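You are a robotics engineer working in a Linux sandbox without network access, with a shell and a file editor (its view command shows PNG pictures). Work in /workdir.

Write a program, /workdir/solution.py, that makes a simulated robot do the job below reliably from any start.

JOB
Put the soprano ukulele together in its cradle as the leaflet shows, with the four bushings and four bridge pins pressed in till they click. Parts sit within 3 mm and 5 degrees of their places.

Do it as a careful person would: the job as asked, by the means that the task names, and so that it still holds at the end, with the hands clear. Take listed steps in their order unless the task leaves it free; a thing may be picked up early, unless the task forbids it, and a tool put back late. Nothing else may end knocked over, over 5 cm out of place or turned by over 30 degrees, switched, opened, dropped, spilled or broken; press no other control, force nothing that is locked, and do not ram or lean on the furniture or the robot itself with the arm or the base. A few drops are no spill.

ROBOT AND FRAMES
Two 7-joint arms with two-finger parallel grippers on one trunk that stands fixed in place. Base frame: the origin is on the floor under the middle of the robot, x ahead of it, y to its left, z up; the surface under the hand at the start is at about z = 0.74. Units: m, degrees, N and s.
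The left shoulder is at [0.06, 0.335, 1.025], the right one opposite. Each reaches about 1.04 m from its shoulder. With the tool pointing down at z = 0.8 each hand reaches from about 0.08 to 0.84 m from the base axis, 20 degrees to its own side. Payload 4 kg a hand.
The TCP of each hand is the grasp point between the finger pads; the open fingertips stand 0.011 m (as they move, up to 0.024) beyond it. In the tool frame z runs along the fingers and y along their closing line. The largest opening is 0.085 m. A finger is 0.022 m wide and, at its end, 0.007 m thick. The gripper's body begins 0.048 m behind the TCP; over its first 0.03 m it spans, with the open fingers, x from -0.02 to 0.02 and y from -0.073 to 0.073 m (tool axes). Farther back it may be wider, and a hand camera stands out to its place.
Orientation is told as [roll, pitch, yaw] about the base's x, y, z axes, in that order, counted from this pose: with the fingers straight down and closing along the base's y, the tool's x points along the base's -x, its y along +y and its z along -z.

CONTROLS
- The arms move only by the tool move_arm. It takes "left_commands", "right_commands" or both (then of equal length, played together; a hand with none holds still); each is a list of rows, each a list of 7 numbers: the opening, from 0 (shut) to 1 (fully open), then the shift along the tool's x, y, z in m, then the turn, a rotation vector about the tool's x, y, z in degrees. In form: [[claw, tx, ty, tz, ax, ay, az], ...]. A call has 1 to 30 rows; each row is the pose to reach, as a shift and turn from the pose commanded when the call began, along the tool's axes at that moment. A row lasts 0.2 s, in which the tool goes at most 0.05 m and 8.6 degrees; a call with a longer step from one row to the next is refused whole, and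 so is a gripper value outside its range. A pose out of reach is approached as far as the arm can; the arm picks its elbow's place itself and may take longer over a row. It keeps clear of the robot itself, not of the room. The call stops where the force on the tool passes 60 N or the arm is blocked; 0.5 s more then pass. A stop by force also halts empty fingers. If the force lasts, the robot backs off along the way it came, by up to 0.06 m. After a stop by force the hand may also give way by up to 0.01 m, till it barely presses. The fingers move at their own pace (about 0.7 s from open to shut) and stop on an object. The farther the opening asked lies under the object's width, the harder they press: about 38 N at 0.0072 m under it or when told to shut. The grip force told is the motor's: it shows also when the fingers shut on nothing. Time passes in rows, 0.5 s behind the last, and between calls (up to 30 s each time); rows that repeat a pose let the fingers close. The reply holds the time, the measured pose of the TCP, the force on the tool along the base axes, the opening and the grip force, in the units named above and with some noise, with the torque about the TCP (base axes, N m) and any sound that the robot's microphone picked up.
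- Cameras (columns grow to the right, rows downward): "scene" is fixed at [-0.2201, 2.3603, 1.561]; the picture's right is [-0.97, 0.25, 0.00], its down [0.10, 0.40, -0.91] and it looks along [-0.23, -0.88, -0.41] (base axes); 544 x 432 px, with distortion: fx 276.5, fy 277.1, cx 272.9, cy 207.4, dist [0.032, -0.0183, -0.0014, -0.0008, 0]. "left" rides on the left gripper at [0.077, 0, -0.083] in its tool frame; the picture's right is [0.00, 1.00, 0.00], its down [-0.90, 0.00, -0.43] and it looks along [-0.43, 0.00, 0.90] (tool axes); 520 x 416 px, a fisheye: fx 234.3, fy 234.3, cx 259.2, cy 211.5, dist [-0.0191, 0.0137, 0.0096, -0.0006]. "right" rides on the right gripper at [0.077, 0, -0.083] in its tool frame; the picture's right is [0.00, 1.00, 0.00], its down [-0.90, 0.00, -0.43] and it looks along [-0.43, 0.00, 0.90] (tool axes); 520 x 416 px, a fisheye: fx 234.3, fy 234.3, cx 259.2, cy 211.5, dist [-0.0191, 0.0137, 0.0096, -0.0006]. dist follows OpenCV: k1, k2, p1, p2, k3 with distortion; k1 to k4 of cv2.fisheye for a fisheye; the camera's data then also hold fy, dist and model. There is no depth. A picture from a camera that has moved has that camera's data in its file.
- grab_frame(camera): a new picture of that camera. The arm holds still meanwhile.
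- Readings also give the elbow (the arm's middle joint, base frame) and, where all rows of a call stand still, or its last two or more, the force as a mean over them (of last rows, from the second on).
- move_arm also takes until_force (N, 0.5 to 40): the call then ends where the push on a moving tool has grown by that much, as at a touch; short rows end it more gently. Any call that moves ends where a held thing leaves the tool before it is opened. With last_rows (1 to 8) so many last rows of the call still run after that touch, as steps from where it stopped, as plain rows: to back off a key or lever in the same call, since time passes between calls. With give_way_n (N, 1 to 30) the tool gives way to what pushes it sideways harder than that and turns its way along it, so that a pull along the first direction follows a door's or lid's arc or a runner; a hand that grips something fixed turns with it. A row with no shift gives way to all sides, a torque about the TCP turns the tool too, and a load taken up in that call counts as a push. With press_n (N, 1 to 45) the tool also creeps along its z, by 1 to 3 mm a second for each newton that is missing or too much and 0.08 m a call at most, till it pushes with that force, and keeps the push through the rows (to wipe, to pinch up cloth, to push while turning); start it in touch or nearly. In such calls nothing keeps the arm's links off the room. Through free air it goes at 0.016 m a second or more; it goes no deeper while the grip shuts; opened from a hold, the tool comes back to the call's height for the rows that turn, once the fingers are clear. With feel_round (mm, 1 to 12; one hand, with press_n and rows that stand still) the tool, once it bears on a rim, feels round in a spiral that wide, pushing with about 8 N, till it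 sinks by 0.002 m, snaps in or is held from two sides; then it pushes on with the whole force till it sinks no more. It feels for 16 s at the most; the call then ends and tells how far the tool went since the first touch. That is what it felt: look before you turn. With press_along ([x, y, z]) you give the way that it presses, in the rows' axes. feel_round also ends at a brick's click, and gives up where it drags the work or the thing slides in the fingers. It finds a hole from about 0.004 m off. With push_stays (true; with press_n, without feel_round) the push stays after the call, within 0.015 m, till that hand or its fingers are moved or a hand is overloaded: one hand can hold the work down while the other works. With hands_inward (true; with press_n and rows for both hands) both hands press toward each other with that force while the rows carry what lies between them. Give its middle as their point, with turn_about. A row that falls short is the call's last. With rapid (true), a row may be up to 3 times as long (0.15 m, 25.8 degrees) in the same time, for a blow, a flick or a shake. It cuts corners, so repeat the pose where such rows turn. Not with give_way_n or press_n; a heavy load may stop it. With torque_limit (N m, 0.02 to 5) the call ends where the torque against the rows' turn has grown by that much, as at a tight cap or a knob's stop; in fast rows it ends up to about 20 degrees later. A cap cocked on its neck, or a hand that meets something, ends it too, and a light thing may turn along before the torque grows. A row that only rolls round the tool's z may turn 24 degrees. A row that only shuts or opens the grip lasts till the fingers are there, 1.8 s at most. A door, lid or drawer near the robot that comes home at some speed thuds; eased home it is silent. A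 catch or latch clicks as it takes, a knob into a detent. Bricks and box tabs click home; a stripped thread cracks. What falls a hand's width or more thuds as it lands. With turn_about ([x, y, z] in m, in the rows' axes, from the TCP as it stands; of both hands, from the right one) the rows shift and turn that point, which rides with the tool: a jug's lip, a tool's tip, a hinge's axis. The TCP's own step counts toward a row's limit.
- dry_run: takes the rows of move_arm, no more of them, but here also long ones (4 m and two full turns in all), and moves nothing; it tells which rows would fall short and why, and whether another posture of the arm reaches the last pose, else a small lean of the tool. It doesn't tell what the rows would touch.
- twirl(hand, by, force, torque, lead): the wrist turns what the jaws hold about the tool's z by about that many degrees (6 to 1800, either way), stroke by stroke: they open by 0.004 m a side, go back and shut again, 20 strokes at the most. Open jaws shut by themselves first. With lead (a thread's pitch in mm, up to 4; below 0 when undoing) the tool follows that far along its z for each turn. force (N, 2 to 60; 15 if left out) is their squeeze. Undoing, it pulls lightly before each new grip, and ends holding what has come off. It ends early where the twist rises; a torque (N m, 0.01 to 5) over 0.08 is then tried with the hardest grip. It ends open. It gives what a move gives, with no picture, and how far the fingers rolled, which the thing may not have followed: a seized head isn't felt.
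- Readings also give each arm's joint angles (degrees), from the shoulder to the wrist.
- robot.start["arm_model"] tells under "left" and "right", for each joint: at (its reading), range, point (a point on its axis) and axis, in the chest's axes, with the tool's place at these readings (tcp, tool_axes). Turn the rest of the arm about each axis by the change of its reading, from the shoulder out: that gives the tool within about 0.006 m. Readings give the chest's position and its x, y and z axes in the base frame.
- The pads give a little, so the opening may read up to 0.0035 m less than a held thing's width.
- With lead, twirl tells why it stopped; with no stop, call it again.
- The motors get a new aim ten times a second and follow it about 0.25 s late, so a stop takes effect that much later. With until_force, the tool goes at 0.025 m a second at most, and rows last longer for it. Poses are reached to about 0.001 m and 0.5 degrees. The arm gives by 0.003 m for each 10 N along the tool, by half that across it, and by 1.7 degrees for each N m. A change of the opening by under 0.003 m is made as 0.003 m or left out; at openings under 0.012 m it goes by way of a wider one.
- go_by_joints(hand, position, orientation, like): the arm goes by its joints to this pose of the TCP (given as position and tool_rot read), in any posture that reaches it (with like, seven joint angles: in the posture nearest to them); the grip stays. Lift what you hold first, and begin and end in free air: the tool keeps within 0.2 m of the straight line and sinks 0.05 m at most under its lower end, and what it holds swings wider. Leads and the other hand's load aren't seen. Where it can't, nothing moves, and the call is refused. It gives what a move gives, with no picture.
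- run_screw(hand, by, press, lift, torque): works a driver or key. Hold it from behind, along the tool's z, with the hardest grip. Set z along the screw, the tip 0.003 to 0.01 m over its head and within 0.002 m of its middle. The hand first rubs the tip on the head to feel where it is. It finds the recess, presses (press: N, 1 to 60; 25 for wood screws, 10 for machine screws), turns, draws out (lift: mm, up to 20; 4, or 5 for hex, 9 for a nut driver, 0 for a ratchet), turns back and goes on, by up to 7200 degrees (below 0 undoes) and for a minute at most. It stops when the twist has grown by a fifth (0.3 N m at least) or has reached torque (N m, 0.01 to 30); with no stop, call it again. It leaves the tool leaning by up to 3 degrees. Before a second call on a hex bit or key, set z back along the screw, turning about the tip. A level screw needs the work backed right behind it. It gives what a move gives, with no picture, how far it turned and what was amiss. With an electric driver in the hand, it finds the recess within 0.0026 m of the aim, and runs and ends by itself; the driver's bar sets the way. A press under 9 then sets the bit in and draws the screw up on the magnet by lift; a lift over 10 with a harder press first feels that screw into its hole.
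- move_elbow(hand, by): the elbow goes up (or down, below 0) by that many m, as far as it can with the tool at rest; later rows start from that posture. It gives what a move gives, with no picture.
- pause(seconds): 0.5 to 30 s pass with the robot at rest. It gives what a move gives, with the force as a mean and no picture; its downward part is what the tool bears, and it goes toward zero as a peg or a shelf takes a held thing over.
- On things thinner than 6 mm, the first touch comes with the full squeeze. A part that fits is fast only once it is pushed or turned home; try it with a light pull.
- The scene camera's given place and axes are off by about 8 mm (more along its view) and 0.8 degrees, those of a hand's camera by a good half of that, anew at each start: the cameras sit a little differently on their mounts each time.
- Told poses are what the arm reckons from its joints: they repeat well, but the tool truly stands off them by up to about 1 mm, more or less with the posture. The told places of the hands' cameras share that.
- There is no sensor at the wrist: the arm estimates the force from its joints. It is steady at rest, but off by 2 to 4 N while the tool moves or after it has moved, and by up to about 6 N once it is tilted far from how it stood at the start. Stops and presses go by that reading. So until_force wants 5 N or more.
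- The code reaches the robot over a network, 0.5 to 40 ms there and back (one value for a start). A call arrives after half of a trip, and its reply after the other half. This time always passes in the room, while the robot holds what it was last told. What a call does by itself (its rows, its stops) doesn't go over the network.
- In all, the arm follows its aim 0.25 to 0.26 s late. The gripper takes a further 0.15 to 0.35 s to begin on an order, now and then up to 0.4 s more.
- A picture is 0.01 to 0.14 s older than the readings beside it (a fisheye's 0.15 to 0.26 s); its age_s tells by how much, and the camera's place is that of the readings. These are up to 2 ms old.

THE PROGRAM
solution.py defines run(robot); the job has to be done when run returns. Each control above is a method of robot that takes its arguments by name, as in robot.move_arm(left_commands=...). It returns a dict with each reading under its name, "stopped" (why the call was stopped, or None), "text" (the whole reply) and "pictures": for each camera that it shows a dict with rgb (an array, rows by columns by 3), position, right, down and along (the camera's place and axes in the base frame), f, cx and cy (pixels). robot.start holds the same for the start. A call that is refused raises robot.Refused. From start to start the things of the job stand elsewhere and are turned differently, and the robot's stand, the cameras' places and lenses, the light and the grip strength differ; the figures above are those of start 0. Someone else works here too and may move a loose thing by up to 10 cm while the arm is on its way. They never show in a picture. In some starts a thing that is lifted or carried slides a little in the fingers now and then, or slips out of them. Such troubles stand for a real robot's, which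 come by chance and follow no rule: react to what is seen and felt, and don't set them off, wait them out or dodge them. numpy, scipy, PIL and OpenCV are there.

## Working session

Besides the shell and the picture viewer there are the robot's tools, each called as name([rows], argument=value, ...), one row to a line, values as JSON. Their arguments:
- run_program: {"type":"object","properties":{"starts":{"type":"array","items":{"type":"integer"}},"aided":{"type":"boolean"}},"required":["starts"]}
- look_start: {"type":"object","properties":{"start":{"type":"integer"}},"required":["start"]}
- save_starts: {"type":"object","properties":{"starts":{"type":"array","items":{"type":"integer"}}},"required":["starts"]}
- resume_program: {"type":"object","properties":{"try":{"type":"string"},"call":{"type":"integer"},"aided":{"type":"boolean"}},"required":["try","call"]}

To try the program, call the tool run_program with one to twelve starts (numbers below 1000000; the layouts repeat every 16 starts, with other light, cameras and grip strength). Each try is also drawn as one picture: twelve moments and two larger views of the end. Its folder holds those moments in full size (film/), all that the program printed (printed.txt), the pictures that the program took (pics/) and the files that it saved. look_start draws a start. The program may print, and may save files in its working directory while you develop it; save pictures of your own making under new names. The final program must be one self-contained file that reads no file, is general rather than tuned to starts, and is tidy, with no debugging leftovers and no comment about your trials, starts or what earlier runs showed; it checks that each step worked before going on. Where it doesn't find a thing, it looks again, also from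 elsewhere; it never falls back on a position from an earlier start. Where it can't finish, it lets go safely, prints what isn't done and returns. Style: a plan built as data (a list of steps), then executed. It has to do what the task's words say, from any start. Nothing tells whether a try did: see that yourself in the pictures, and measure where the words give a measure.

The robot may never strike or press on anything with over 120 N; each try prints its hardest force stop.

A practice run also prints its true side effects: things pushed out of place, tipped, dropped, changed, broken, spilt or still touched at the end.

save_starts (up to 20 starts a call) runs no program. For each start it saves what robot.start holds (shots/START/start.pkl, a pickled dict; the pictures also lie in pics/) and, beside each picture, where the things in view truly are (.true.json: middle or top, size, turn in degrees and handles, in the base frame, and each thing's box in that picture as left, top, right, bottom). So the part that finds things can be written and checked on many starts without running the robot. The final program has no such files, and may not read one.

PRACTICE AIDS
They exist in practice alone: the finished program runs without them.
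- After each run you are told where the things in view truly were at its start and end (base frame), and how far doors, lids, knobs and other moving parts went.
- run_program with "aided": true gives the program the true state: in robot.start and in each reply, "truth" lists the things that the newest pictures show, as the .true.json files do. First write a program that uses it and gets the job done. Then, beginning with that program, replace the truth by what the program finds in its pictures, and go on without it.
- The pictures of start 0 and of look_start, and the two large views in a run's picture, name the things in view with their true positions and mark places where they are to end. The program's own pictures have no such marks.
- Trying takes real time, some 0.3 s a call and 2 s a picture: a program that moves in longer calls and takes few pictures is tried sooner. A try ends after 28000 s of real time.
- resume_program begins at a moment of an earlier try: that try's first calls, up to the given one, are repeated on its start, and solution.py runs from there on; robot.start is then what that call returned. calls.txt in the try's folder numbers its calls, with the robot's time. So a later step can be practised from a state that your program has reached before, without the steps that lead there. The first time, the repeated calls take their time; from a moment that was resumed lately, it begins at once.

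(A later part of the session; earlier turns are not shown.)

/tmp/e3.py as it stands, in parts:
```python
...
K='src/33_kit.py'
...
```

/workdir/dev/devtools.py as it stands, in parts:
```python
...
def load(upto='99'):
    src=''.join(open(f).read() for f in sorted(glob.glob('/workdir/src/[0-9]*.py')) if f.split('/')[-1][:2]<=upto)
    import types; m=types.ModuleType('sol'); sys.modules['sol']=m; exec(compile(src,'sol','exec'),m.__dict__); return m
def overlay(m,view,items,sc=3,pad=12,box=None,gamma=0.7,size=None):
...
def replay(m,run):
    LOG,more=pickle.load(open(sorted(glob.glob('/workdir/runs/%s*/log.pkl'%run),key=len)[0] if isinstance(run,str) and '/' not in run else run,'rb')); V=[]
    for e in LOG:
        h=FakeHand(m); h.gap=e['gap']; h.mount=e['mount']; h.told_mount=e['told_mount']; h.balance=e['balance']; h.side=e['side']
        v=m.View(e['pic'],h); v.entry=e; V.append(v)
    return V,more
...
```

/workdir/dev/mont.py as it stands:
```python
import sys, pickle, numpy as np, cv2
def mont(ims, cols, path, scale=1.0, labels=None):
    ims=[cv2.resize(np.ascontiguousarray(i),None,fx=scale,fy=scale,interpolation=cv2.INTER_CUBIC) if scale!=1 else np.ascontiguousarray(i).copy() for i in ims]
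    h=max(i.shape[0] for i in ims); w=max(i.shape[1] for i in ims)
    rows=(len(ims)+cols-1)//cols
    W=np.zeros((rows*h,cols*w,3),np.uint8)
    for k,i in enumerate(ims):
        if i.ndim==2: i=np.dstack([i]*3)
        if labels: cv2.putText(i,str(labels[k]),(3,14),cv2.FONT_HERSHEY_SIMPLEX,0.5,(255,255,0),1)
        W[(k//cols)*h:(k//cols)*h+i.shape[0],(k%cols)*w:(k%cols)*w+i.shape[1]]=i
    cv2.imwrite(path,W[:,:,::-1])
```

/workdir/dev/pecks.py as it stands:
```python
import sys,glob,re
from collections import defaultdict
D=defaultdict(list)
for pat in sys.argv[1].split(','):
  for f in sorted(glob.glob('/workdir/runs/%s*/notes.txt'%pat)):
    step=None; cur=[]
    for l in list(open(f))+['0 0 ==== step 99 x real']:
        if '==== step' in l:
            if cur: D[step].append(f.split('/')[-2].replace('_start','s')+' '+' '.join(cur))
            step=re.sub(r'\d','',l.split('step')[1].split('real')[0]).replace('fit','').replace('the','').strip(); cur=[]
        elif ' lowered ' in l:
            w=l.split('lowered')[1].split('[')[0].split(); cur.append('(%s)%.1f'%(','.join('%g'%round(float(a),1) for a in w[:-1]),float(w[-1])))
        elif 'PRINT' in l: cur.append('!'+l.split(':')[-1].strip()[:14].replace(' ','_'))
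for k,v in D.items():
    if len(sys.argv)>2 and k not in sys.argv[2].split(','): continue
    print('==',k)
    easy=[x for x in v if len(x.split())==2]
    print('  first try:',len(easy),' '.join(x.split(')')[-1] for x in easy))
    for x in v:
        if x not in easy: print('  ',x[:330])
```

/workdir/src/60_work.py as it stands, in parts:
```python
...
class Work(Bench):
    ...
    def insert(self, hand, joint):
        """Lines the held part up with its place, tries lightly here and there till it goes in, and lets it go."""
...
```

run_program(starts=[16,17,18,19,20,21,22,23,24,25,26,27], aided=true)

```text
start 16: the program ran to its end; ended at 987 s after 688 calls; force stops 0; side effects: none; picture: runs/051_start16/film.png
truly, at the start (base frame, m): ukulele neck middle [0.64, -0.124, 0.77], turned -175.0 degrees; fretboard middle [0.735, 0.12, 0.765], turned -90.0 degrees; bone nut middle [0.725, -0.365, 0.766], turned -90.0 degrees; bridge middle [0.72, 0.3, 0.765], turned -90.0 degrees; bone saddle middle [0.56, 0.26, 0.766], turned -90.0 degrees; bridge pin middle [0.533, 0.374, 0.743], turned -163.0 degrees; bridge pin middle [0.466, 0.342, 0.743], turned 66.0 degrees; bridge pin middle [0.46, 0.261, 0.743], turned 117.0 degrees; tuner bushing middle [0.53, -0.33, 0.764], turned -90.0 degrees; tuner bushing middle [0.56, -0.375, 0.764], turned -90.0 degrees; soprano ukulele body middle [0.583, 0.105, 0.784], turned -90.0 degrees; ukulele workboard middle [0.635, -0.03, 0.767], turned -90.0 degrees
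truly, at the end (base frame, m): ukulele neck middle [0.584, -0.142, 0.794], turned -89.0 degrees; fretboard middle [0.583, -0.079, 0.81], turned -89.0 degrees; bone nut middle [0.584, -0.188, 0.81], turned -89.0 degrees; bridge middle [0.586, 0.167, 0.812], turned -91.0 degrees; bone saddle middle [0.586, 0.16, 0.816], turned -90.0 degrees; bridge pin middle [0.592, 0.172, 0.812], turned 114.0 degrees; bridge pin middle [0.579, 0.172, 0.812], turned 19.0 degrees; bridge pin middle [0.566, 0.172, 0.812], turned 83.0 degrees; bridge pin middle [0.605, 0.172, 0.812], turned 78.0 degrees; tuner bushing middle [0.601, -0.221, 0.808], turned -90.0 degrees; tuner bushing middle [0.569, -0.221, 0.808], turned -89.0 degrees; tuner bushing middle [0.601, -0.256, 0.808], turned -89.0 degrees; tuner bushing middle [0.569, -0.256, 0.808], turned -91.0 degrees; blue plug middle [0.415, 0.613, 0.747], turned 31.0 degrees; yellow plug middle [0.385, 0.613, 0.747], turned 168.0 degrees; blue plug middle [0.455, 0.613, 0.747], turned 170.0 degrees
The saddle: it slipped out of the fingers.
Could not check the bridge and the saddle: the bridge has left its place.

start 17: the program ran to its end; ended at 945 s after 657 calls; force stops 0; side effects: none; picture: runs/051_start17/film.png
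truly, at the start (base frame, m): ukulele neck middle [0.778, -0.225, 0.779], turned -90.0 degrees; fretboard middle [0.785, 0.071, 0.765], turned -90.0 degrees; bone nut middle [0.775, -0.415, 0.766], turned -90.0 degrees; bridge middle [0.77, 0.25, 0.765], turned -90.0 degrees; bone saddle middle [0.61, 0.21, 0.766], turned -90.0 degrees; bridge pin middle [0.504, 0.289, 0.743], turned 54.0 degrees; bridge pin middle [0.51, 0.245, 0.743], turned 180.0 degrees; bridge pin middle [0.612, 0.285, 0.756], turned 142.0 degrees; tuner bushing middle [0.58, -0.38, 0.764], turned -90.0 degrees; tuner bushing middle [0.61, -0.425, 0.764], turned -90.0 degrees; tuner bushing middle [0.64, -0.38, 0.764], turned -90.0 degrees; tuner bushing middle [0.67, -0.425, 0.764], turned -90.0 degrees; soprano ukulele body middle [0.633, 0.055, 0.784], turned -90.0 degrees; ukulele workboard middle [0.685, -0.08, 0.767], turned -90.0 degrees
truly, at the end (base frame, m): ukulele neck middle [0.634, -0.189, 0.794], turned -90.0 degrees; fretboard middle [0.634, -0.127, 0.81], turned -90.0 degrees; bone nut middle [0.635, -0.236, 0.81], turned -90.0 degrees; bridge middle [0.633, 0.119, 0.812], turned -89.0 degrees; bone saddle middle [0.633, 0.113, 0.816], turned -89.0 degrees; bridge pin middle [0.626, 0.124, 0.812], turned 84.0 degrees; bridge pin middle [0.613, 0.124, 0.812], turned 81.0 degrees; bridge pin middle [0.652, 0.125, 0.812], turned 84.0 degrees; bridge pin middle [0.639, 0.125, 0.812], turned -39.0 degrees; tuner bushing middle [0.651, -0.269, 0.808], turned -90.0 degrees; tuner bushing middle [0.619, -0.269, 0.808], turned -89.0 degrees; tuner bushing middle [0.651, -0.304, 0.808], turned -89.0 degrees; tuner bushing middle [0.619, -0.304, 0.808], turned -89.0 degrees;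 yellow plug middle [0.395, 0.563, 0.747], turned 119.0 degrees; yellow plug middle [0.435, 0.563, 0.747], turned 168.0 degrees; red plug middle [0.365, 0.563, 0.747], turned 171.0 degrees
The bridge: it slipped out of the fingers.

start 18: the program ran to its end; ended at 943 s after 663 calls; force stops 0; side effects: none; picture: runs/051_start18/film.png
truly, at the start (base frame, m): ukulele neck middle [0.705, -0.191, 0.77], turned -1.0 degrees; fretboard middle [0.785, 0.121, 0.765], turned -90.0 degrees; bone nut middle [0.775, -0.365, 0.766], turned -90.0 degrees; bridge middle [0.77, 0.3, 0.765], turned -90.0 degrees; bone saddle middle [0.61, 0.26, 0.766], turned -90.0 degrees; bridge pin middle [0.512, 0.256, 0.743], turned -19.0 degrees; bridge pin middle [0.546, 0.241, 0.756], turned 123.0 degrees; tuner bushing middle [0.58, -0.33, 0.764], turned -90.0 degrees; soprano ukulele body middle [0.633, 0.105, 0.784], turned -90.0 degrees; ukulele workboard middle [0.685, -0.03, 0.767], turned -90.0 degrees
truly, at the end (base frame, m): ukulele neck middle [0.634, -0.139, 0.794], turned -90.0 degrees; fretboard middle [0.634, -0.077, 0.81], turned -90.0 degrees; bone nut middle [0.634, -0.186, 0.81], turned -90.0 degrees; bridge middle [0.633, 0.169, 0.812], turned -90.0 degrees; bone saddle middle [0.633, 0.162, 0.816], turned -90.0 degrees; bridge pin middle [0.639, 0.174, 0.812], turned 85.0 degrees; bridge pin middle [0.626, 0.174, 0.812], turned 79.0 degrees; bridge pin middle [0.613, 0.174, 0.812], turned 144.0 degrees; bridge pin middle [0.652, 0.174, 0.812], turned 86.0 degrees; tuner bushing middle [0.65, -0.219, 0.808], turned -89.0 degrees; tuner bushing middle [0.618, -0.219, 0.808], turned -89.0 degrees; tuner bushing middle [0.651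, -0.254, 0.808], turned -90.0 degrees; tuner bushing middle [0.619, -0.254, 0.808], turned -57.0 degrees; yellow plug middle [0.395, 0.613, 0.747], turned 119.0 degrees; yellow plug middle [0.435, 0.613, 0.747], turned 168.0 degrees; red plug middle [0.365, 0.613, 0.747], turned 171.0 degrees
The fretboard: it is not where it was seen.
The pin: it has slid in the fingers.

start 19: the program ran to its end; ended at 1175 s after 915 calls; force stops 0; side effects: none; picture: runs/051_start19/film.png
truly, at the start (base frame, m): ukulele neck middle [0.728, -0.175, 0.779], turned -90.0 degrees; fretboard middle [0.735, 0.121, 0.765], turned -90.0 degrees; bone nut middle [0.725, -0.365, 0.766], turned -90.0 degrees; bridge middle [0.72, 0.3, 0.765], turned -90.0 degrees; bone saddle middle [0.56, 0.26, 0.766], turned -90.0 degrees; bridge pin middle [0.455, 0.364, 0.743], turned 66.0 degrees; tuner bushing middle [0.53, -0.33, 0.764], turned -90.0 degrees; tuner bushing middle [0.56, -0.375, 0.764], turned -90.0 degrees; tuner bushing middle [0.59, -0.33, 0.764], turned -90.0 degrees; tuner bushing middle [0.62, -0.375, 0.764], turned -90.0 degrees; soprano ukulele body middle [0.583, 0.105, 0.784], turned -90.0 degrees; ukulele workboard middle [0.635, -0.03, 0.767], turned -90.0 degrees
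truly, at the end (base frame, m): ukulele neck middle [0.584, -0.141, 0.794], turned -90.0 degrees; fretboard middle [0.584, -0.079, 0.81], turned -89.0 degrees; bone nut middle [0.585, -0.188, 0.81], turned -90.0 degrees; bridge middle [0.583, 0.167, 0.812], turned -89.0 degrees; bone saddle middle [0.583, 0.16, 0.816], turned -89.0 degrees; bridge pin middle [0.563, 0.172, 0.812], turned -101.0 degrees; bridge pin middle [0.576, 0.172, 0.812], turned 111.0 degrees; bridge pin middle [0.589, 0.172, 0.812], turned 95.0 degrees; bridge pin middle [0.602, 0.172, 0.812], turned 108.0 degrees; tuner bushing middle [0.601, -0.221, 0.808], turned -90.0 degrees; tuner bushing middle [0.569, -0.221, 0.808], turned -90.0 degrees; tuner bushing middle [0.601, -0.256, 0.808], turned -90.0 degrees; tuner bushing middle [0.569, -0.256, 0.808], turned -90.0 degrees; blue plug middle [0.415, 0.613, 0.747], turned 31.0 degrees; yellow plug middle [0.385, 0.613, 0.747], turned 168.0 degrees; blue plug middle [0.455, 0.613, 0.747], turned 170.0 degrees
The fretboard: it is not where it was seen.
The pin: it does not go in.

start 20: the program ran to its end; ended at 896 s after 628 calls; force stops 0; side effects: none; picture: runs/051_start20/film.png
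truly, at the start (base frame, m): ukulele neck middle [0.728, -0.175, 0.779], turned -90.0 degrees; fretboard middle [0.735, 0.121, 0.765], turned -90.0 degrees; bone nut middle [0.725, -0.365, 0.766], turned -90.0 degrees; bridge middle [0.72, 0.3, 0.765], turned -90.0 degrees; bone saddle middle [0.56, 0.26, 0.766], turned -90.0 degrees; bridge pin middle [0.467, 0.324, 0.743], turned -135.0 degrees; tuner bushing middle [0.53, -0.33, 0.764], turned -90.0 degrees; tuner bushing middle [0.56, -0.375, 0.764], turned -90.0 degrees; tuner bushing middle [0.59, -0.33, 0.764], turned -90.0 degrees; soprano ukulele body middle [0.583, 0.105, 0.784], turned -90.0 degrees; ukulele workboard middle [0.635, -0.03, 0.767], turned -90.0 degrees
truly, at the end (base frame, m): ukulele neck middle [0.583, -0.139, 0.794], turned -90.0 degrees; fretboard middle [0.583, -0.077, 0.81], turned -90.0 degrees; bone nut middle [0.583, -0.186, 0.81], turned -90.0 degrees; bridge middle [0.583, 0.169, 0.812], turned -90.0 degrees; bone saddle middle [0.584, 0.163, 0.816], turned -90.0 degrees; bridge pin middle [0.577, 0.174, 0.812], turned 105.0 degrees; bridge pin middle [0.564, 0.174, 0.812], turned 74.0 degrees; bridge pin middle [0.603, 0.174, 0.812], turned 91.0 degrees; bridge pin middle [0.59, 0.174, 0.812], turned -163.0 degrees; tuner bushing middle [0.599, -0.219, 0.808], turned -90.0 degrees; tuner bushing middle [0.567, -0.219, 0.808], turned -90.0 degrees; tuner bushing middle [0.599, -0.254, 0.808], turned -90.0 degrees; tuner bushing middle [0.567, -0.254, 0.808], turned -91.0 degrees; yellow plug middle [0.385, 0.613, 0.747], turned 168.0 degrees; blue plug middle [0.415, 0.613, 0.747], turned 31.0 degrees; yellow plug middle [0.345, 0.613, 0.747], turned 119.0 degrees

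start 21: the program ran to its end; ended at 964 s after 669 calls; force stops 0; side effects: none; picture: runs/051_start21/film.png
truly, at the start (base frame, m): ukulele neck middle [0.801, -0.106, 0.77], turned 90.0 degrees; fretboard middle [0.785, 0.22, 0.765], turned -90.0 degrees; bone nut middle [0.775, -0.265, 0.766], turned -90.0 degrees; bridge middle [0.77, 0.4, 0.765], turned -90.0 degrees; bone saddle middle [0.61, 0.36, 0.766], turned -90.0 degrees; tuner bushing middle [0.58, -0.23, 0.764], turned -90.0 degrees; tuner bushing middle [0.61, -0.275, 0.764], turned -90.0 degrees; tuner bushing middle [0.64, -0.23, 0.764], turned -90.0 degrees; tuner bushing middle [0.67, -0.275, 0.764], turned -90.0 degrees; soprano ukulele body middle [0.633, 0.205, 0.784], turned -90.0 degrees; ukulele workboard middle [0.685, 0.07, 0.767], turned -90.0 degrees
truly, at the end (base frame, m): ukulele neck middle [0.634, -0.039, 0.794], turned -90.0 degrees; fretboard middle [0.634, 0.023, 0.81], turned -89.0 degrees; bone nut middle [0.635, -0.086, 0.81], turned -90.0 degrees; bridge middle [0.633, 0.269, 0.812], turned -90.0 degrees; bone saddle middle [0.632, 0.262, 0.816], turned -90.0 degrees; bridge pin middle [0.639, 0.274, 0.812], turned 106.0 degrees; bridge pin middle [0.626, 0.274, 0.812], turned 79.0 degrees; bridge pin middle [0.613, 0.274, 0.812], turned -129.0 degrees; bridge pin middle [0.652, 0.274, 0.812], turned 80.0 degrees; tuner bushing middle [0.651, -0.118, 0.808], turned -90.0 degrees; tuner bushing middle [0.619, -0.119, 0.808], turned -90.0 degrees; tuner bushing middle [0.651, -0.153, 0.808], turned -89.0 degrees; tuner bushing middle [0.619, -0.154, 0.808], turned -90.0 degrees; yellow plug middle [0.395, 0.713, 0.747], turned 119.0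 degrees; yellow plug middle [0.435, 0.713, 0.747], turned 168.0 degrees; red plug middle [0.365, 0.713, 0.747], turned 171.0 degrees
truly, parts that move: care kit box front wall turns from 90 (shut) to 0 (open) degrees: -0 at the start, -0 to -0 on the way, -0 at the end; care kit box inner wall turns from 90 (shut) to 0 (open) degrees: 0 at the start, 0 to 0 on the way, 0 at the end; care kit box back wall turns from 90 (shut) to 0 (open) degrees: -0 at the start, -0 to -0 on the way, -0 at the end; care kit box lid turns from 90 (shut) to 0 (open) degrees: 0 at the start, 0 to 0 on the way, 0 at the end; care kit box right back ear turns from 90 (shut) to 0 (open) degrees: 0 at the start, 0 to 0 on the way, 0 at the end; care kit box right side turns from 90 (shut) to 0 (open) degrees: 0 at the start, 0 to 0 on the way, 0 at the end; care kit box right lid wing turns from 90 (shut) to 0 (open) degrees: 0 at the start, 0 to 0 on the way, 0 at the end; care kit box right front ear turns from 90 (shut) to 0 (open) degrees: -0 at the start, -0 to -0 on the way, -0 at the end
The neck: the right hand did not get where it was sent.

start 22: the program ran to its end; ended at 854 s after 608 calls; force stops 0; side effects: none; picture: runs/051_start22/film.png
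truly, at the start (base frame, m): ukulele neck middle [0.728, -0.225, 0.779], turned -90.0 degrees; fretboard middle [0.735, 0.071, 0.765], turned -90.0 degrees; bone nut middle [0.725, -0.415, 0.766], turned -90.0 degrees; bridge middle [0.72, 0.25, 0.765], turned -90.0 degrees; bone saddle middle [0.56, 0.21, 0.766], turned -90.0 degrees; bridge pin middle [0.463, 0.205, 0.743], turned 139.0 degrees; bridge pin middle [0.444, 0.234, 0.743], turned -148.0 degrees; tuner bushing middle [0.53, -0.38, 0.764], turned -90.0 degrees; tuner bushing middle [0.56, -0.425, 0.764], turned -90.0 degrees; tuner bushing middle [0.59, -0.38, 0.764], turned -90.0 degrees; soprano ukulele body middle [0.583, 0.055, 0.784], turned -90.0 degrees; ukulele workboard middle [0.635, -0.08, 0.767], turned -90.0 degrees
truly, at the end (base frame, m): ukulele neck middle [0.583, -0.19, 0.794], turned -90.0 degrees; fretboard middle [0.584, -0.128, 0.81], turned -90.0 degrees; bone nut middle [0.584, -0.237, 0.81], turned -90.0 degrees; bridge middle [0.584, 0.119, 0.812], turned -90.0 degrees; bone saddle middle [0.584, 0.112, 0.816], turned -90.0 degrees; bridge pin middle [0.577, 0.124, 0.812], turned 44.0 degrees; bridge pin middle [0.564, 0.124, 0.812], turned -156.0 degrees; bridge pin middle [0.59, 0.124, 0.812], turned 112.0 degrees; bridge pin middle [0.603, 0.124, 0.812], turned 78.0 degrees; tuner bushing middle [0.6, -0.269, 0.808], turned -90.0 degrees; tuner bushing middle [0.568, -0.269, 0.808], turned -91.0 degrees; tuner bushing middle [0.6, -0.304, 0.808], turned -90.0 degrees; tuner bushing middle [0.568, -0.304, 0.808], turned -90.0 degrees; blue plug middle [0.415, 0.563, 0.747], turned 31.0 degrees; yellow plug middle [0.385, 0.563, 0.747], turned 168.0 degrees; blue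 plug middle [0.455, 0.563, 0.747], turned 170.0 degrees

start 23: the program ran to its end; ended at 838 s after 607 calls; force stops 0; side effects: none; picture: runs/051_start23/film.png
truly, at the start (base frame, m): ukulele neck middle [0.695, -0.096, 0.77], turned -173.0 degrees; fretboard middle [0.785, 0.17, 0.765], turned -90.0 degrees; bone nut middle [0.775, -0.315, 0.766], turned -90.0 degrees; bridge middle [0.77, 0.35, 0.765], turned -90.0 degrees; bone saddle middle [0.61, 0.31, 0.766], turned -90.0 degrees; bridge pin middle [0.492, 0.274, 0.743], turned 135.0 degrees; bridge pin middle [0.69, 0.391, 0.756], turned 180.0 degrees; tuner bushing middle [0.58, -0.28, 0.764], turned -90.0 degrees; tuner bushing middle [0.61, -0.325, 0.764], turned -90.0 degrees; tuner bushing middle [0.64, -0.28, 0.764], turned -90.0 degrees; tuner bushing middle [0.67, -0.325, 0.764], turned -90.0 degrees; soprano ukulele body middle [0.633, 0.155, 0.784], turned -90.0 degrees; ukulele workboard middle [0.685, 0.02, 0.767], turned -90.0 degrees
truly, at the end (base frame, m): ukulele neck middle [0.634, -0.09, 0.794], turned -90.0 degrees; fretboard middle [0.634, -0.027, 0.81], turned -90.0 degrees; bone nut middle [0.635, -0.136, 0.81], turned -90.0 degrees; bridge middle [0.633, 0.219, 0.812], turned -89.0 degrees; bone saddle middle [0.634, 0.212, 0.816], turned -89.0 degrees; bridge pin middle [0.614, 0.223, 0.812], turned 51.0 degrees; bridge pin middle [0.64, 0.224, 0.812], turned 115.0 degrees; bridge pin middle [0.627, 0.224, 0.812], turned 106.0 degrees; bridge pin middle [0.653, 0.224, 0.812], turned 75.0 degrees; tuner bushing middle [0.651, -0.169, 0.808], turned -90.0 degrees; tuner bushing middle [0.619, -0.169, 0.808], turned -90.0 degrees; tuner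 bushing middle [0.651, -0.204, 0.808], turned -90.0 degrees; tuner bushing middle [0.619, -0.204, 0.808], turned -91.0 degrees; yellow plug middle [0.395, 0.663, 0.747], turned 119.0 degrees; red plug middle [0.365, 0.663, 0.747], turned 171.0 degrees; yellow plug middle [0.435, 0.663, 0.747], turned 168.0 degrees

start 24: the program ran to its end; ended at 858 s after 501 calls; force stops 0; side effects: none; picture: runs/051_start24/film.png
truly, at the start (base frame, m): ukulele neck middle [0.778, -0.126, 0.779], turned -90.0 degrees; fretboard middle [0.785, 0.17, 0.765], turned -90.0 degrees; bone nut middle [0.775, -0.315, 0.766], turned -90.0 degrees; bridge middle [0.77, 0.35, 0.765], turned -90.0 degrees; bone saddle middle [0.61, 0.31, 0.766], turned -90.0 degrees; bridge pin middle [0.544, 0.433, 0.743], turned 89.0 degrees; tuner bushing middle [0.58, -0.28, 0.764], turned -90.0 degrees; tuner bushing middle [0.61, -0.325, 0.764], turned -90.0 degrees; tuner bushing middle [0.64, -0.28, 0.764], turned -90.0 degrees; tuner bushing middle [0.67, -0.325, 0.764], turned -90.0 degrees; soprano ukulele body middle [0.633, 0.155, 0.784], turned -90.0 degrees
truly, at the end (base frame, m): ukulele neck middle [0.634, -0.09, 0.794], turned -90.0 degrees; fretboard middle [0.723, 0.1, 0.773], turned -104.0 degrees; bone nut middle [0.775, -0.315, 0.766], turned -90.0 degrees; bridge middle [0.77, 0.35, 0.765], turned -90.0 degrees; bone saddle middle [0.61, 0.31, 0.766], turned -90.0 degrees; bridge pin middle [0.491, 0.019, 0.743], turned 115.0 degrees; bridge pin middle [0.544, 0.433, 0.743], turned 89.0 degrees; bridge pin middle [0.529, 0.412, 0.743], turned 2.0 degrees; tuner bushing middle [0.58, -0.28, 0.764], turned -90.0 degrees; tuner bushing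 middle [0.61, -0.325, 0.764], turned -90.0 degrees; tuner bushing middle [0.64, -0.28, 0.764], turned -90.0 degrees; tuner bushing middle [0.67, -0.325, 0.764], turned -90.0 degrees; green plug middle [0.575, 0.663, 0.747], turned 166.0 degrees; teal t-shirt middle [0.658, -0.631, 0.772], its own corners (two of the hem, then the upper outer ends) [[0.579, -0.635, 0.741], [0.651, -0.627, 0.741], [0.707, -0.729, 0.741], [0.603, -0.554, 0.741]], the middle of its top edge [0.742, -0.653, 0.745], 20% lying open; white plug middle [0.605, 0.671, 0.745], turned 121.0 degrees; yellow lead middle [0.415, 0.768, 0.743]
truly, parts that move: care kit box right side turns from 90 (shut) to 0 (open) degrees: 0 at the start, 0 to 0 on the way, 0 at the end
The pin: the left hand did not get where it was sent.
The neck: it does not go in.
The neck: it is not where it was seen.
The fretboard: it slipped out of the fingers.
The fretboard: it slipped out of the fingers.
Could not fit the fretboard: no fretboard is in sight.
Could not fit the fretboard: no fretboard is in sight.

start 25: the program ran to its end; ended at 821 s after 594 calls; force stops 0; side effects: none; picture: runs/051_start25/film.png
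truly, at the start (base frame, m): ukulele neck middle [0.728, -0.175, 0.779], turned -90.0 degrees; fretboard middle [0.735, 0.121, 0.765], turned -90.0 degrees; bone nut middle [0.725, -0.365, 0.766], turned -90.0 degrees; bridge middle [0.72, 0.3, 0.765], turned -90.0 degrees; bone saddle middle [0.56, 0.26, 0.766], turned -90.0 degrees; bridge pin middle [0.534, 0.368, 0.743], turned -48.0 degrees; bridge pin middle [0.468, 0.33, 0.743], turned 67.0 degrees; bridge pin middle [0.471, 0.384, 0.743], turned -129.0 degrees; tuner bushing middle [0.53, -0.33, 0.764], turned -90.0 degrees; tuner bushing middle [0.56, -0.375, 0.764], turned -90.0 degrees; tuner bushing middle [0.59, -0.33, 0.764], turned -90.0 degrees; tuner bushing middle [0.62, -0.375, 0.764], turned -90.0 degrees; soprano ukulele body middle [0.583, 0.105, 0.784], turned -90.0 degrees; ukulele workboard middle [0.635, -0.03, 0.767], turned -90.0 degrees
truly, at the end (base frame, m): ukulele neck middle [0.585, -0.139, 0.794], turned -90.0 degrees; fretboard middle [0.584, -0.077, 0.81], turned -90.0 degrees; bone nut middle [0.585, -0.186, 0.81], turned -90.0 degrees; bridge middle [0.582, 0.17, 0.812], turned -89.0 degrees; bone saddle middle [0.582, 0.163, 0.816], turned -90.0 degrees; bridge pin middle [0.589, 0.175, 0.812], turned 105.0 degrees; bridge pin middle [0.576, 0.175, 0.812], turned 109.0 degrees; bridge pin middle [0.563, 0.174, 0.812], turned 80.0 degrees; bridge pin middle [0.602, 0.175, 0.812], turned 57.0 degrees; tuner bushing middle [0.601, -0.219, 0.808], turned -91.0 degrees; tuner bushing middle [0.569, -0.219, 0.808], turned -91.0 degrees; tuner bushing middle [0.601, -0.254, 0.808], turned -89.0 degrees; tuner bushing middle [0.569, -0.254, 0.808], turned -90.0 degrees;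 yellow plug middle [0.385, 0.613, 0.747], turned 168.0 degrees; blue plug middle [0.415, 0.613, 0.747], turned 31.0 degrees; yellow plug middle [0.345, 0.613, 0.747], turned 119.0 degrees

start 26: the program ran to its end; ended at 864 s after 621 calls; force stops 0; side effects: none; picture: runs/051_start26/film.png
truly, at the start (base frame, m): ukulele neck middle [0.654, -0.119, 0.77], turned 6.0 degrees; fretboard middle [0.735, 0.12, 0.765], turned -90.0 degrees; bone nut middle [0.725, -0.365, 0.766], turned -90.0 degrees; bridge middle [0.72, 0.3, 0.765], turned -90.0 degrees; bone saddle middle [0.56, 0.26, 0.766], turned -90.0 degrees; bridge pin middle [0.455, 0.23, 0.743], turned -95.0 degrees; bridge pin middle [0.576, 0.411, 0.743], turned 128.0 degrees; bridge pin middle [0.572, 0.336, 0.756], turned 164.0 degrees; tuner bushing middle [0.53, -0.33, 0.764], turned -90.0 degrees; tuner bushing middle [0.56, -0.375, 0.764], turned -90.0 degrees; tuner bushing middle [0.59, -0.33, 0.764], turned -90.0 degrees; tuner bushing middle [0.62, -0.375, 0.764], turned -90.0 degrees; soprano ukulele body middle [0.583, 0.105, 0.784], turned -90.0 degrees; ukulele workboard middle [0.635, -0.03, 0.767], turned -90.0 degrees
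truly, at the end (base frame, m): ukulele neck middle [0.584, -0.14, 0.794], turned -90.0 degrees; fretboard middle [0.584, -0.078, 0.81], turned -89.0 degrees; bone nut middle [0.585, -0.186, 0.81], turned -90.0 degrees; bridge middle [0.584, 0.169, 0.812], turned -89.0 degrees; bone saddle middle [0.584, 0.162, 0.816], turned -89.0 degrees; bridge pin middle [0.603, 0.174, 0.812], turned 83.0 degrees; bridge pin middle [0.59, 0.174, 0.812], turned 110.0 degrees; bridge pin middle [0.564, 0.173, 0.812], turned 77.0 degrees; bridge pin middle [0.577, 0.174, 0.812], turned 86.0 degrees; tuner bushing middle [0.601, -0.219, 0.808], turned -90.0 degrees; tuner bushing middle [0.569, -0.219, 0.808], turned -89.0 degrees; tuner bushing middle [0.601, -0.254, 0.808], turned -90.0 degrees; tuner bushing middle [0.569, -0.254, 0.808], turned -90.0 degrees; yellow plug middle [0.385, 0.613, 0.747], turned 168.0 degrees; blue plug middle [0.415, 0.613, 0.747], turned 31.0 degrees; yellow plug middle [0.345, 0.613, 0.747], turned 119.0 degrees

start 27: the program ran to its end; ended at 987 s after 695 calls; force stops 0; side effects: none; picture: runs/051_start27/film.png
truly, at the start (base frame, m): ukulele neck middle [0.728, -0.176, 0.779], turned -90.0 degrees; fretboard middle [0.735, 0.12, 0.765], turned -90.0 degrees; bone nut middle [0.725, -0.365, 0.766], turned -90.0 degrees; bridge middle [0.72, 0.3, 0.765], turned -90.0 degrees; bone saddle middle [0.56, 0.26, 0.766], turned -90.0 degrees; bridge pin middle [0.472, 0.3, 0.743], turned 101.0 degrees; bridge pin middle [0.551, 0.394, 0.743], turned 69.0 degrees; bridge pin middle [0.467, 0.266, 0.743], turned -159.0 degrees; tuner bushing middle [0.53, -0.33, 0.764], turned -90.0 degrees; tuner bushing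 middle [0.56, -0.375, 0.764], turned -90.0 degrees; tuner bushing middle [0.59, -0.33, 0.764], turned -90.0 degrees; soprano ukulele body middle [0.583, 0.105, 0.784], turned -90.0 degrees; ukulele workboard middle [0.635, -0.03, 0.767], turned -90.0 degrees
truly, at the end (base frame, m): ukulele neck middle [0.585, -0.14, 0.794], turned -90.0 degrees; fretboard middle [0.584, -0.078, 0.81], turned -89.0 degrees; bone nut middle [0.586, -0.186, 0.81], turned -90.0 degrees; bridge middle [0.583, 0.169, 0.812], turned -89.0 degrees; bone saddle middle [0.583, 0.162, 0.816], turned -89.0 degrees; bridge pin middle [0.576, 0.174, 0.812], turned 110.0 degrees; bridge pin middle [0.602, 0.174, 0.812], turned 63.0 degrees; bridge pin middle [0.563, 0.174, 0.812], turned 76.0 degrees; bridge pin middle [0.589, 0.174, 0.812], turned 75.0 degrees; tuner bushing middle [0.601, -0.219, 0.808], turned -89.0 degrees; tuner bushing middle [0.569, -0.219, 0.808], turned -89.0 degrees; tuner bushing middle [0.601, -0.254, 0.808], turned -90.0 degrees; tuner bushing middle [0.569, -0.254, 0.808], turned -90.0 degrees; blue plug middle [0.415, 0.613, 0.747], turned 31.0 degrees; yellow plug middle [0.385, 0.613, 0.747], turned 168.0 degrees; blue plug middle [0.455, 0.613, 0.747], turned 170.0 degrees
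The pin: it has slid in the fingers.
The pin: it has slid in the fingers.
```

```bash
cd /workdir; python3 dev/pecks.py 051 2>&1 | cut -c1-260; python3 dev/dig.py 051_start24 6,7,8 40
```

```text
== neck
  first try: 10 -0.2 0.9 0.2 0.2 0.3 0.2 -0.3 -0.6 0.3 0.5
   051s21 !the_right_hand (0,0,0)0.1
   051s24 (0,0,0)27.0 (1.1,0,0)27.3 (-1.1,0,0)26.7 (0.6,0.9,0)27.2 (-0.6,-0.9,0)26.8 (-0.6,0.9,0)26.6 (0.6,-0.9,0)26.9 (0,0,0)27.0 (1.1,0,0)27.2 (-1.1,0,0)26.4 (0.6,0.9,0)27.3 (-0.6,-0.9,0)26.6 (-0.6,0.9,0)26.8 (0.6,-0.9,0)27.1 !it_does_not_go !it_is_not_wher 
== fretboard
  first try: 7 1.1 0.2 -0.6 0.2 -0.2 0.4 -0.3
   051s16 (0,0,0)6.7 (1.1,0,0)1.3
   051s17 (0,0,0)5.8 (1.1,0,0)0.9
   051s18 !it_is_not_wher (0,0,0)0.2
   051s19 !it_is_not_wher (0,0,0)-0.4
   051s24 !it_slipped_out !it_slipped_out !no_fretboard_i !no_fretboard_i
== nut
  first try: 8 2.1 1.6 1.7 2.0 2.0 1.6 2.2 1.5
   051s16 (0,-0.2,0)3.9 (0,0.2,0)2.2
   051s19 (0,-0.2,0)3.3 (0,0.2,0)1.5
   051s25 (0,-0.2,0)8.4 (0,0.2,0)8.6 (0,-0.2,0.9)8.5 (0,-0.7,0)2.4
== bushing
  first try: 41 2.0 1.7 1.7 1.7 1.0 2.1 2.0 1.7 2.1 2.2 1.9 1.1 1.8 1.6 1.3 1.2 2.0 1.1 1.7 1.7 2.1 1.8 1.7 1.9 1.7 1.6 1.9 1.5 1.3 1.4 1.6 2.1 1.2 2.1 2.3 2.1 2.2 1.6 1.8 2.4 1.4
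   051s18 (-0.3,0,0)16.1 (0.8,0,0)2.4
   051s23 (-0.3,0,0)14.9 (0.8,0,0)15.2 (-1.4,0,0)1.4
   051s26 (-0.3,0,0)17.1 (0.8,0,0)3.1
== bridge
  first try: 10 0.2 0.1 0.5 -0.1 0.2 0.7 -0.3 0.0 0.3 0.4
   051s17 !it_slipped_out (0,0,0)0.3
== saddle
  first try: 8 0.4 0.3 0.3 0.1 0.6 0.3 -0.6 0.1
   051s16 !it_slipped_out (-0.2,0,0)4.7 (-0.2,0.5,0)0.2
   051s18 (-0.2,0,0)4.2 (-0.2,0.5,0)0.0
   051s21 (-0.2,0,0)4.9 (-0.2,0.5,0)4.8 (-0.2,0,-0.7)4.9 (-0.2,-0.5,0)0.3
== pin
  first try: 26 8.8 8.3 7.6 8.1 7.2 5.7 7.8 8.2 7.8 8.4 9.2 10.4 10.1 7.2 6.1 7.8 5.9 7.7 6.9 8.0 8.1 7.9 8.3 8.2 7.7 7.7
   051s16 (0,-0.9,0)17.2 (0,0,0)7.7
   051s16 (0,-0.9,0)17.8 (0,0,0)8.3
   051s16 (0,-0.9,0)18.1 (0,0,0)9.0
   051s17 (0,-0.9,0)17.4 (0,0,0)8.2
   051s18 !it_has_slid_in (0,-0.9,0)9.0
   051s19 (0,-0.9,0)15.3 (0,0,0)15.7 (-0,-1.8,0)15.6 (-0.8,-0.5,0)15.4 (0.8,-1.4,0)15.6 (-0.8,-1.4,0)15.4 (0.8,-0.5,0)15.2 (0,-0.9,0)15.2 (1.3,-0.9,0)15.0 (-1.3,-0.9,0)15.1 (0.7,0.2,0)7.4
   051s19 (0,-0.9,0)15.6 (0,0,0)14.9 (-0,-1.8,0)15.6 (-0.8,-0.5,0)15.6 (0.8,-1.4,0)15.5 (-0.8,-1.4,0)15.3 (0.8,-0.5,0)15.6 (0,-0.9,0)15.3 (1.3,-0.9,0)15.4 (-1.3,-0.9,0)15.3 (0.7,0.2,0)10.7 (-0.7,-2,0)15.4 (-0.7,0.2,0)15.3 (0.7,-2,0)15.4 !it_does_not_go (0,-0.9
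   051s19 (0,-0.9,0)15.5 (0,0,0)15.6 (-0,-1.8,0)15.9 (-0.8,-0.5,0)15.5 (0.8,-1.4,0)15.5 (-0.8,-1.4,0)15.3 (0.8,-0.5,0)15.7 (0,-0.9,0)15.9 (1.3,-0.9,0)15.9 (-1.3,-0.9,0)15.7 (0.7,0.2,0)9.8
   051s19 (0,-0.9,0)14.8 (0,0,0)15.0 (-0,-1.8,0)15.1 (-0.8,-0.5,0)14.7 (0.8,-1.4,0)14.7 (-0.8,-1.4,0)14.9 (0.8,-0.5,0)15.0 (0,-0.9,0)14.8 (1.3,-0.9,0)14.6 (-1.3,-0.9,0)14.8 (0.7,0.2,0)7.0
   051s21 (0,-0.9,0)17.1 (0,0,0)11.1
   051s21 (0,-0.9,0)16.5 (0,0,0)12.2 (-0,-1.8,0)16.8 (-0.8,-0.5,0)8.7
   051s22 (0,-0.9,0)16.8 (0,0,0)8.5
   051s22 (0,-0.9,0)16.3 (0,0,0)7.1
   051s23 (0,-0.9,0)17.7 (0,0,0)8.6
   051s26 (0,-0.9,0)17.8 (0,0,0)8.7
   051s27 !it_has_slid_in !it_has_slid_in (0,-0.9,0)7.4
   051s27 (0,-0.9,0)15.6 (0,0,0)15.8 (-0,-1.8,0)7.5
   051s27 (0,-0.9,0)16.4 (0,0,0)8.1
== check  bridge and  saddle
  first try: 1 051s16 !the_bridge_has
== make way for  neck
  first try: 1 051s24 !the_left_hand_
## 051_start24 26
  ==== step 6 make way f
  B pin [-17 -90 -52] yaw -67 sure 0.36 truth ((-17, -90, -52), (180, 83)) #15
  !  the left hand did not get where it was 
  B pin [-17 -91 -53] yaw -66 sure 0.60 truth ((-17, -90, -52), (180, 83)) #16
  83 grip 24.4 -0.4 False [-15.6 -99.6 -30.1 0 -0 98.7]
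  ==== step 7 fit the ne
  101 grip 38.0 0.8 True [142.5 -207.7 -5.8 12.2 3.6 -89.7]
  !  it does not go in.
  !  it is not where it was seen.
  S [neck [-179 -257 -51] yaw -1 sure 0.62] truth {(-178, -258, -51): (-1, 4)} #27
  B neck [-178 -257 -51] yaw -1 sure 0.62 truth ((-178, -258, -51), (-1, 4)) #29
  229 grip 38.0 0.1 True [-177.7 -226.0 -25.5 3.8 3.5 -91.1]
  ==== step 8 fit the fr
  265 grip 40.0 -0.0 True [151.0 64.2 -22.4 -6.0 0.4 89.7]
  > stopped in row 7 (left hand): the held thing left the tool; the comm
  !  it slipped out of the fingers.
  S [fretboard [116 -3 -47] yaw -11 sure 0.57] truth {(116, -2, -46): (-11, 19)} #37
  B fretboard [116 -2 -46] yaw -11 sure 0.57 truth ((116, -2, -46), (-11, 19)) #39
  289 grip 4.8 11.4 False [101.3 -77.4 -26.2 26.3 21.7 -98.4]
  > stopped in row 6 (right hand): the held thing left the tool; the com
  !  it slipped out of the fingers.
  S [] truth {(90, -11, -35): (-14, 90)} #41
  STOCK [] truth {(90, -11, -35): (-14, 90)} #67
  !  no fretboard is in sight.
  STOCK [] truth {(90, -11, -35): (-14, 90)} #91
  !  no fretboard is in sight.
```

```bash
cd /workdir; python3 dev/pecks.py 041 pin | cut -c1-150; N=runs/051_start24/notes.txt; awk '$1>=66 && $1<=125' $N | grep -v "poised\|BELIEF" | cut -c1-190 | head -30;  awk '$1>=262 && $1<=292' $N | grep -v "BELIEF" | cut -c1-210; awk '$1>=284 && $1<=291' runs/051_start24/trace.txt | cut -c1-200
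```

```text
== pin
  first try: 33 7.7 8.8 9.5 7.3 7.2 7.6 7.3 7.9 7.9 7.7 9.1 8.2 11.1 8.6 8.4 8.0 8.5 7.8 8.7 7.2 7.9 8.7 7.0 7.4 8.1 12.1 10.2 7.5 7.8 8.2 7.9 7.8 8.6
   041s0 !it_slipped_out !it_has_slid_in (0,0.8,0)7.5
   041s11 !the_fingers_cl !it_slipped_out (0,0.8,0)10.3
   041s11 !the_fingers_cl !the_fingers_cl !there_is_no_ro !the_fingers_cl !it_is_not_wher !something_is_i !it_is_not_wher !something_is_i !the_fingers
   041s12 (0,0.8,0)17.1 (0,1.7,0)8.4
   041s14 (0,0.8,0)16.1 (0,1.7,0)15.8 (-0,-0.1,0)8.3
   041s14 (0,0.8,0)16.9 (0,1.7,0)16.8 (-0,-0.1,0)9.0
   041s2 !it_is_not_wher (0,0.8,0)17.6 (0,1.7,0)17.8 (-0,-0.1,0)8.4
   041s2 (0,0.8,0)17.0 (0,1.7,0)17.1 (-0,-0.1,0)10.5
   041s2 (0,0.8,0)17.4 (0,1.7,0)17.6 (-0,-0.1,0)8.9
   041s4 !the_fingers_cl (0,0.8,0)7.2
   041s5 !it_slipped_out (0,0.8,0)6.9
   041s7 (0,0.8,0)23.7 (0,1.7,0)21.8 (-0,-0.1,0)23.3 (-0.8,1.2,0)35.3 (0.8,0.3,0)22.5 (-0.8,0.3,0)23.4 (0.8,1.2,0)25.0 (0,0.8,0)7.9
   041s8 (0,0.8,0)16.4 (0,1.7,0)16.5 (-0,-0.1,0)7.2
   041s8 (0,0.8,0)9.2 (0,1.7,0)11.9 (-0,-0.1,0)8.6
   041s9 !it_has_slid_in (0,0.8,0)10.2
  70  124.2    > left hand out of reach, approached as far as the arm can: row 1 (row 1: joint 1 at its end (1 is at the shoulder); short by 0.014 m and 1.0 degrees)
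  70  124.2 PRINT The pin: the left hand did not get where it was sent.
  70  124.2 TROUBLE [ -11.94  -32.89   55.26  119.63 -134.46    0.67]
  72  126.2    > left hand out of reach, approached as far as the arm can: row 2 (row 2: joint 1 at its end (1 is at the shoulder); short by 0.006 m and 0.0 degrees)
  73  128.3    > left hand out of reach, approached as far as the arm can: row 1 (row 1: joint 1 at its end (1 is at the shoulder); short by 0.005 m and 3.0 degrees)
  73  128.3 JUMP [175.5 -72.3  94.3  62.4  72.4  94.   40.5] (np.float64(20.669584884768724), np.float64(13.177537846698351))
  74  129.0    > left hand out of reach, approached as far as the arm can: row 1 (row 1: joint 1 at its end (1 is at the shoulder); short by 0.008 m and 0.0 degrees)
  77  142.8 examine pin [-0.02 -0.03 -0.01  0.   -0.12 -0.02] [0.94] #16
  81  150.9 floor 1.68 [-0.1  1.3  6.7]
  83  153.2 grip 24.40 -0.47 False [-15.62 -99.6  -30.17   0.    -0.    98.76]
  89  163.0 ==== step 7 fit the neck real 128
  95  174.9 examine neck [ 0.01  0.16  0.48  0.1   0.17 -0.1 ] [0.97] #17
  98  178.3 examine neck [ 0.07 -0.73 -0.07  0.08 -0.14  0.  ] [0.97 0.97] #18
 101  183.3 grip 38.00 0.89 True [ 142.5  -207.71   -5.8    12.22    3.63  -89.74]
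 105  188.1 hold neck [-8.    0.33 -0.47  0.24  6.92 -1.44] [0.37] #19
 111  193.6 hold neck [ 0.76 -0.13 -0.03  0.05  6.35 -1.55] [0.34] #20
 111  193.6 base body [-0.3  -0.29  0.03 -0.    0.   -0.06] [1.   0.33] #20
 116  198.1 hold neck [-8.02  0.34 -0.46  0.24  7.13 -1.43] [0.38] #21
 116  198.1 base body [-0.01  0.01 -0.02 -0.    0.    0.01] [1.   0.18] #21
 118  199.7 hold neck [-7.96  0.34 -0.45  0.26  7.03 -1.45] [0.37] #22
 118  199.7 base body [ 0.02 -0.02  0.07 -0.    0.   -0.02] [1.   0.29] #22
 123  206.7 lowered 0 0 0 27.03 [0.5 1.  4.1] [  1.32   2.43 -26.88   0.29  -0.04   0.08]
 262  406.0 examine fretboard [ 0.18 -0.04 -0.28  0.09 -0.    0.04] [0.77 0.78] #35
 265  411.4 grip 40.00 -0.02 True [151.07  64.24 -22.42  -6.06   0.48  89.76]
 267  414.7    > stopped in row 7 (left hand): the held thing left the tool; the commanded pose is now the measured one
 267  414.7 PRINT The fretboard: it slipped out of the fingers.
 267  414.7 TROUBLE [  90.84  -45.84   33.46  126.82 -126.93    8.75]
 276  430.4 SEARCH ['fretboard [116.  -3. -47.] yaw -11 sure 0.57'] truth {(116, -2, -46): (-11, 19)} #37 views 2 real 6
 283  448.4 free fretboard [ -1.11   0.94  -0.19   0.35 -18.71   0.04] [0.78] #38
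 283  448.4 examine fretboard [-0.31  0.97  1.13 -0.25 -0.12 -0.01] [0.78] #38
 286  456.6 free fretboard [ -0.37   0.16  -1.15   0.55 -18.28   0.27] [0.74 0.84] #39
 286  456.6 examine fretboard [ 0.08  0.17 -0.45  0.23  0.43  0.18] [0.74 0.84] #39
 289  461.6 grip 4.80 11.41 False [101.3  -77.44 -26.22  26.39  21.73 -98.47]
 291  465.6    > stopped in row 6 (right hand): the held thing left the tool; the commanded pose is now the measured one
 291  465.6 PRINT The fretboard: it slipped out of the fingers.
 291  465.6 TROUBLE [  17.56  -60.01   53.09 -120.27  -97.02  -28.62]
 284  455.2 move_ r rows 27 open 49.1  | pos [734.3  33.2 801.2] rot [   0.2   29.9 -100.9] gap 48.8 grip 0 F [-1.6  0.1  1.2] elb 1182 j [ 13  68 -17  45 -13  54  69]
 285  456.6 move_ r rows 4 open 49.1  | pos [734.   33.7 798.3] rot [   0.    29.9 -101.1] gap 48.8 grip 0 F [-0.8  0.   1.7] elb 1181 j [ 13  68 -17  45 -13  53  69]
 287  458.7 move_ r rows 4 open 49.2  | pos [734.   34.7 795.5] rot [   0.    29.9 -101.1] gap 48.8 grip 0 F [-0.9 -1.7  0.6] elb 1179 j [ 13  69 -17  45 -13  53  69]
 288  460.3 move_ r rows 5 open 49.2 {'until_force': 8} | pos [734.9  33.6 782. ] rot [   0.1   30.  -101.1] gap 48.8 grip 0 F [-0.5  1.3  2.8] elb 1172 j [ 13  70 -17  45 -13  52  69]
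 289  461.6 move_ r rows 2 open 0.0  | pos [736.1  35.3 792.7] rot [   0.5   30.4 -100.5] gap 4.8 grip 35 F [-0.7  0.3 12. ] elb 1176 j [ 13  69 -17  45 -13  53  70]
 290  463.6 move_ r rows 7 open 0.0 {'until_force': 12} | pos [735.6  36.1 804. ] rot [   0.4   30.3 -100.5] gap 5.2 grip 35 F [-0.2 -2.4 -0.4] elb 1182 j [ 13  68 -17  44 -13  54  69]
 291  465.6 move_ r rows 14 open 0.0  | pos [650.3  51.2 860.6] rot [  -5.4   30.5 -103.6] gap 0.0 grip 30 F [ 0.7 -1.5  0.7] elb 1260 j [ 12  56 -20  62 -15  51  65]
```

```bash
cd /workdir; grep -h "hold neck" runs/051*/notes.txt | cut -c13-90 | head -40 | awk 'NR%2==1'; cat > dev/show.py <<'EOF'
"""show.py RUN n[:zoom] ...: pictures with the fits noted on them"""
import sys; sys.path.insert(0,'dev')
from devtools import *
m=load(); V,more=replay(m,sys.argv[1]); K={k.name:k for k in m.KINDS+[m.BODIES]}; ims=[]
for a in sys.argv[2:]:
    n=int(a.split(':')[0]); v=V[n]; items=[]
    for what,name,T,G in v.entry.get('fits',[]):
        k=K[name]; items.append((k.in_hand if what=='hold' and k.in_hand else k.shape,T))
    if a.endswith(':raw'): items=[]
    ims.append(overlay(m,v,items,size=760,pad=25,box=None if a.endswith(':z') else (0,0,519,415)))
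mont(ims,2,'v/a.png')
EOF
python3 dev/show.py 051_start24 19 20 18 32
```

```text
hold neck [-0.8  -0.02  0.41 -0.3   0.2   0.28] [0.96] #18
hold neck [ 0.81 -0.5   0.24 -0.59  0.19 -0.14] [0.94] #18
hold neck [-0.37  0.02  0.21 -0.06  0.15  0.13] [0.96] #18
hold neck [-0.07  0.05  0.26  0.05  0.12  0.24] [0.97] #18
hold neck [ 0.12  0.04  0.36 -0.2   0.07  0.14] [0.94] #18
hold neck [-0.3   0.04 -0.11  0.17  0.43  0.09] [0.95] #20
hold neck [0.14 0.05 0.19 0.02 0.07 0.03] [0.96] #18
hold neck [-0.5   0.15  0.31 -0.23  0.24  0.06] [0.91] #18
hold neck [-8.    0.33 -0.47  0.24  6.92 -1.44] [0.37] #19
hold neck [-8.02  0.34 -0.46  0.24  7.13 -1.43] [0.38] #21
hold neck [-7.93  0.37 -0.61  0.24  6.4  -1.58] [0.38] #23
hold neck [-0.19 -0.01  0.07 -0.14  0.22 -0.16] [0.98] #30
hold neck [ 0.33 -0.09  0.4  -0.09  0.12  0.24] [0.92] #18
hold neck [ 0.14 -0.    0.23 -0.06  0.1   0.16] [0.99] #18
hold neck [-0.15 -0.1   0.19 -0.29 -0.03  0.07] [0.99] #18
```

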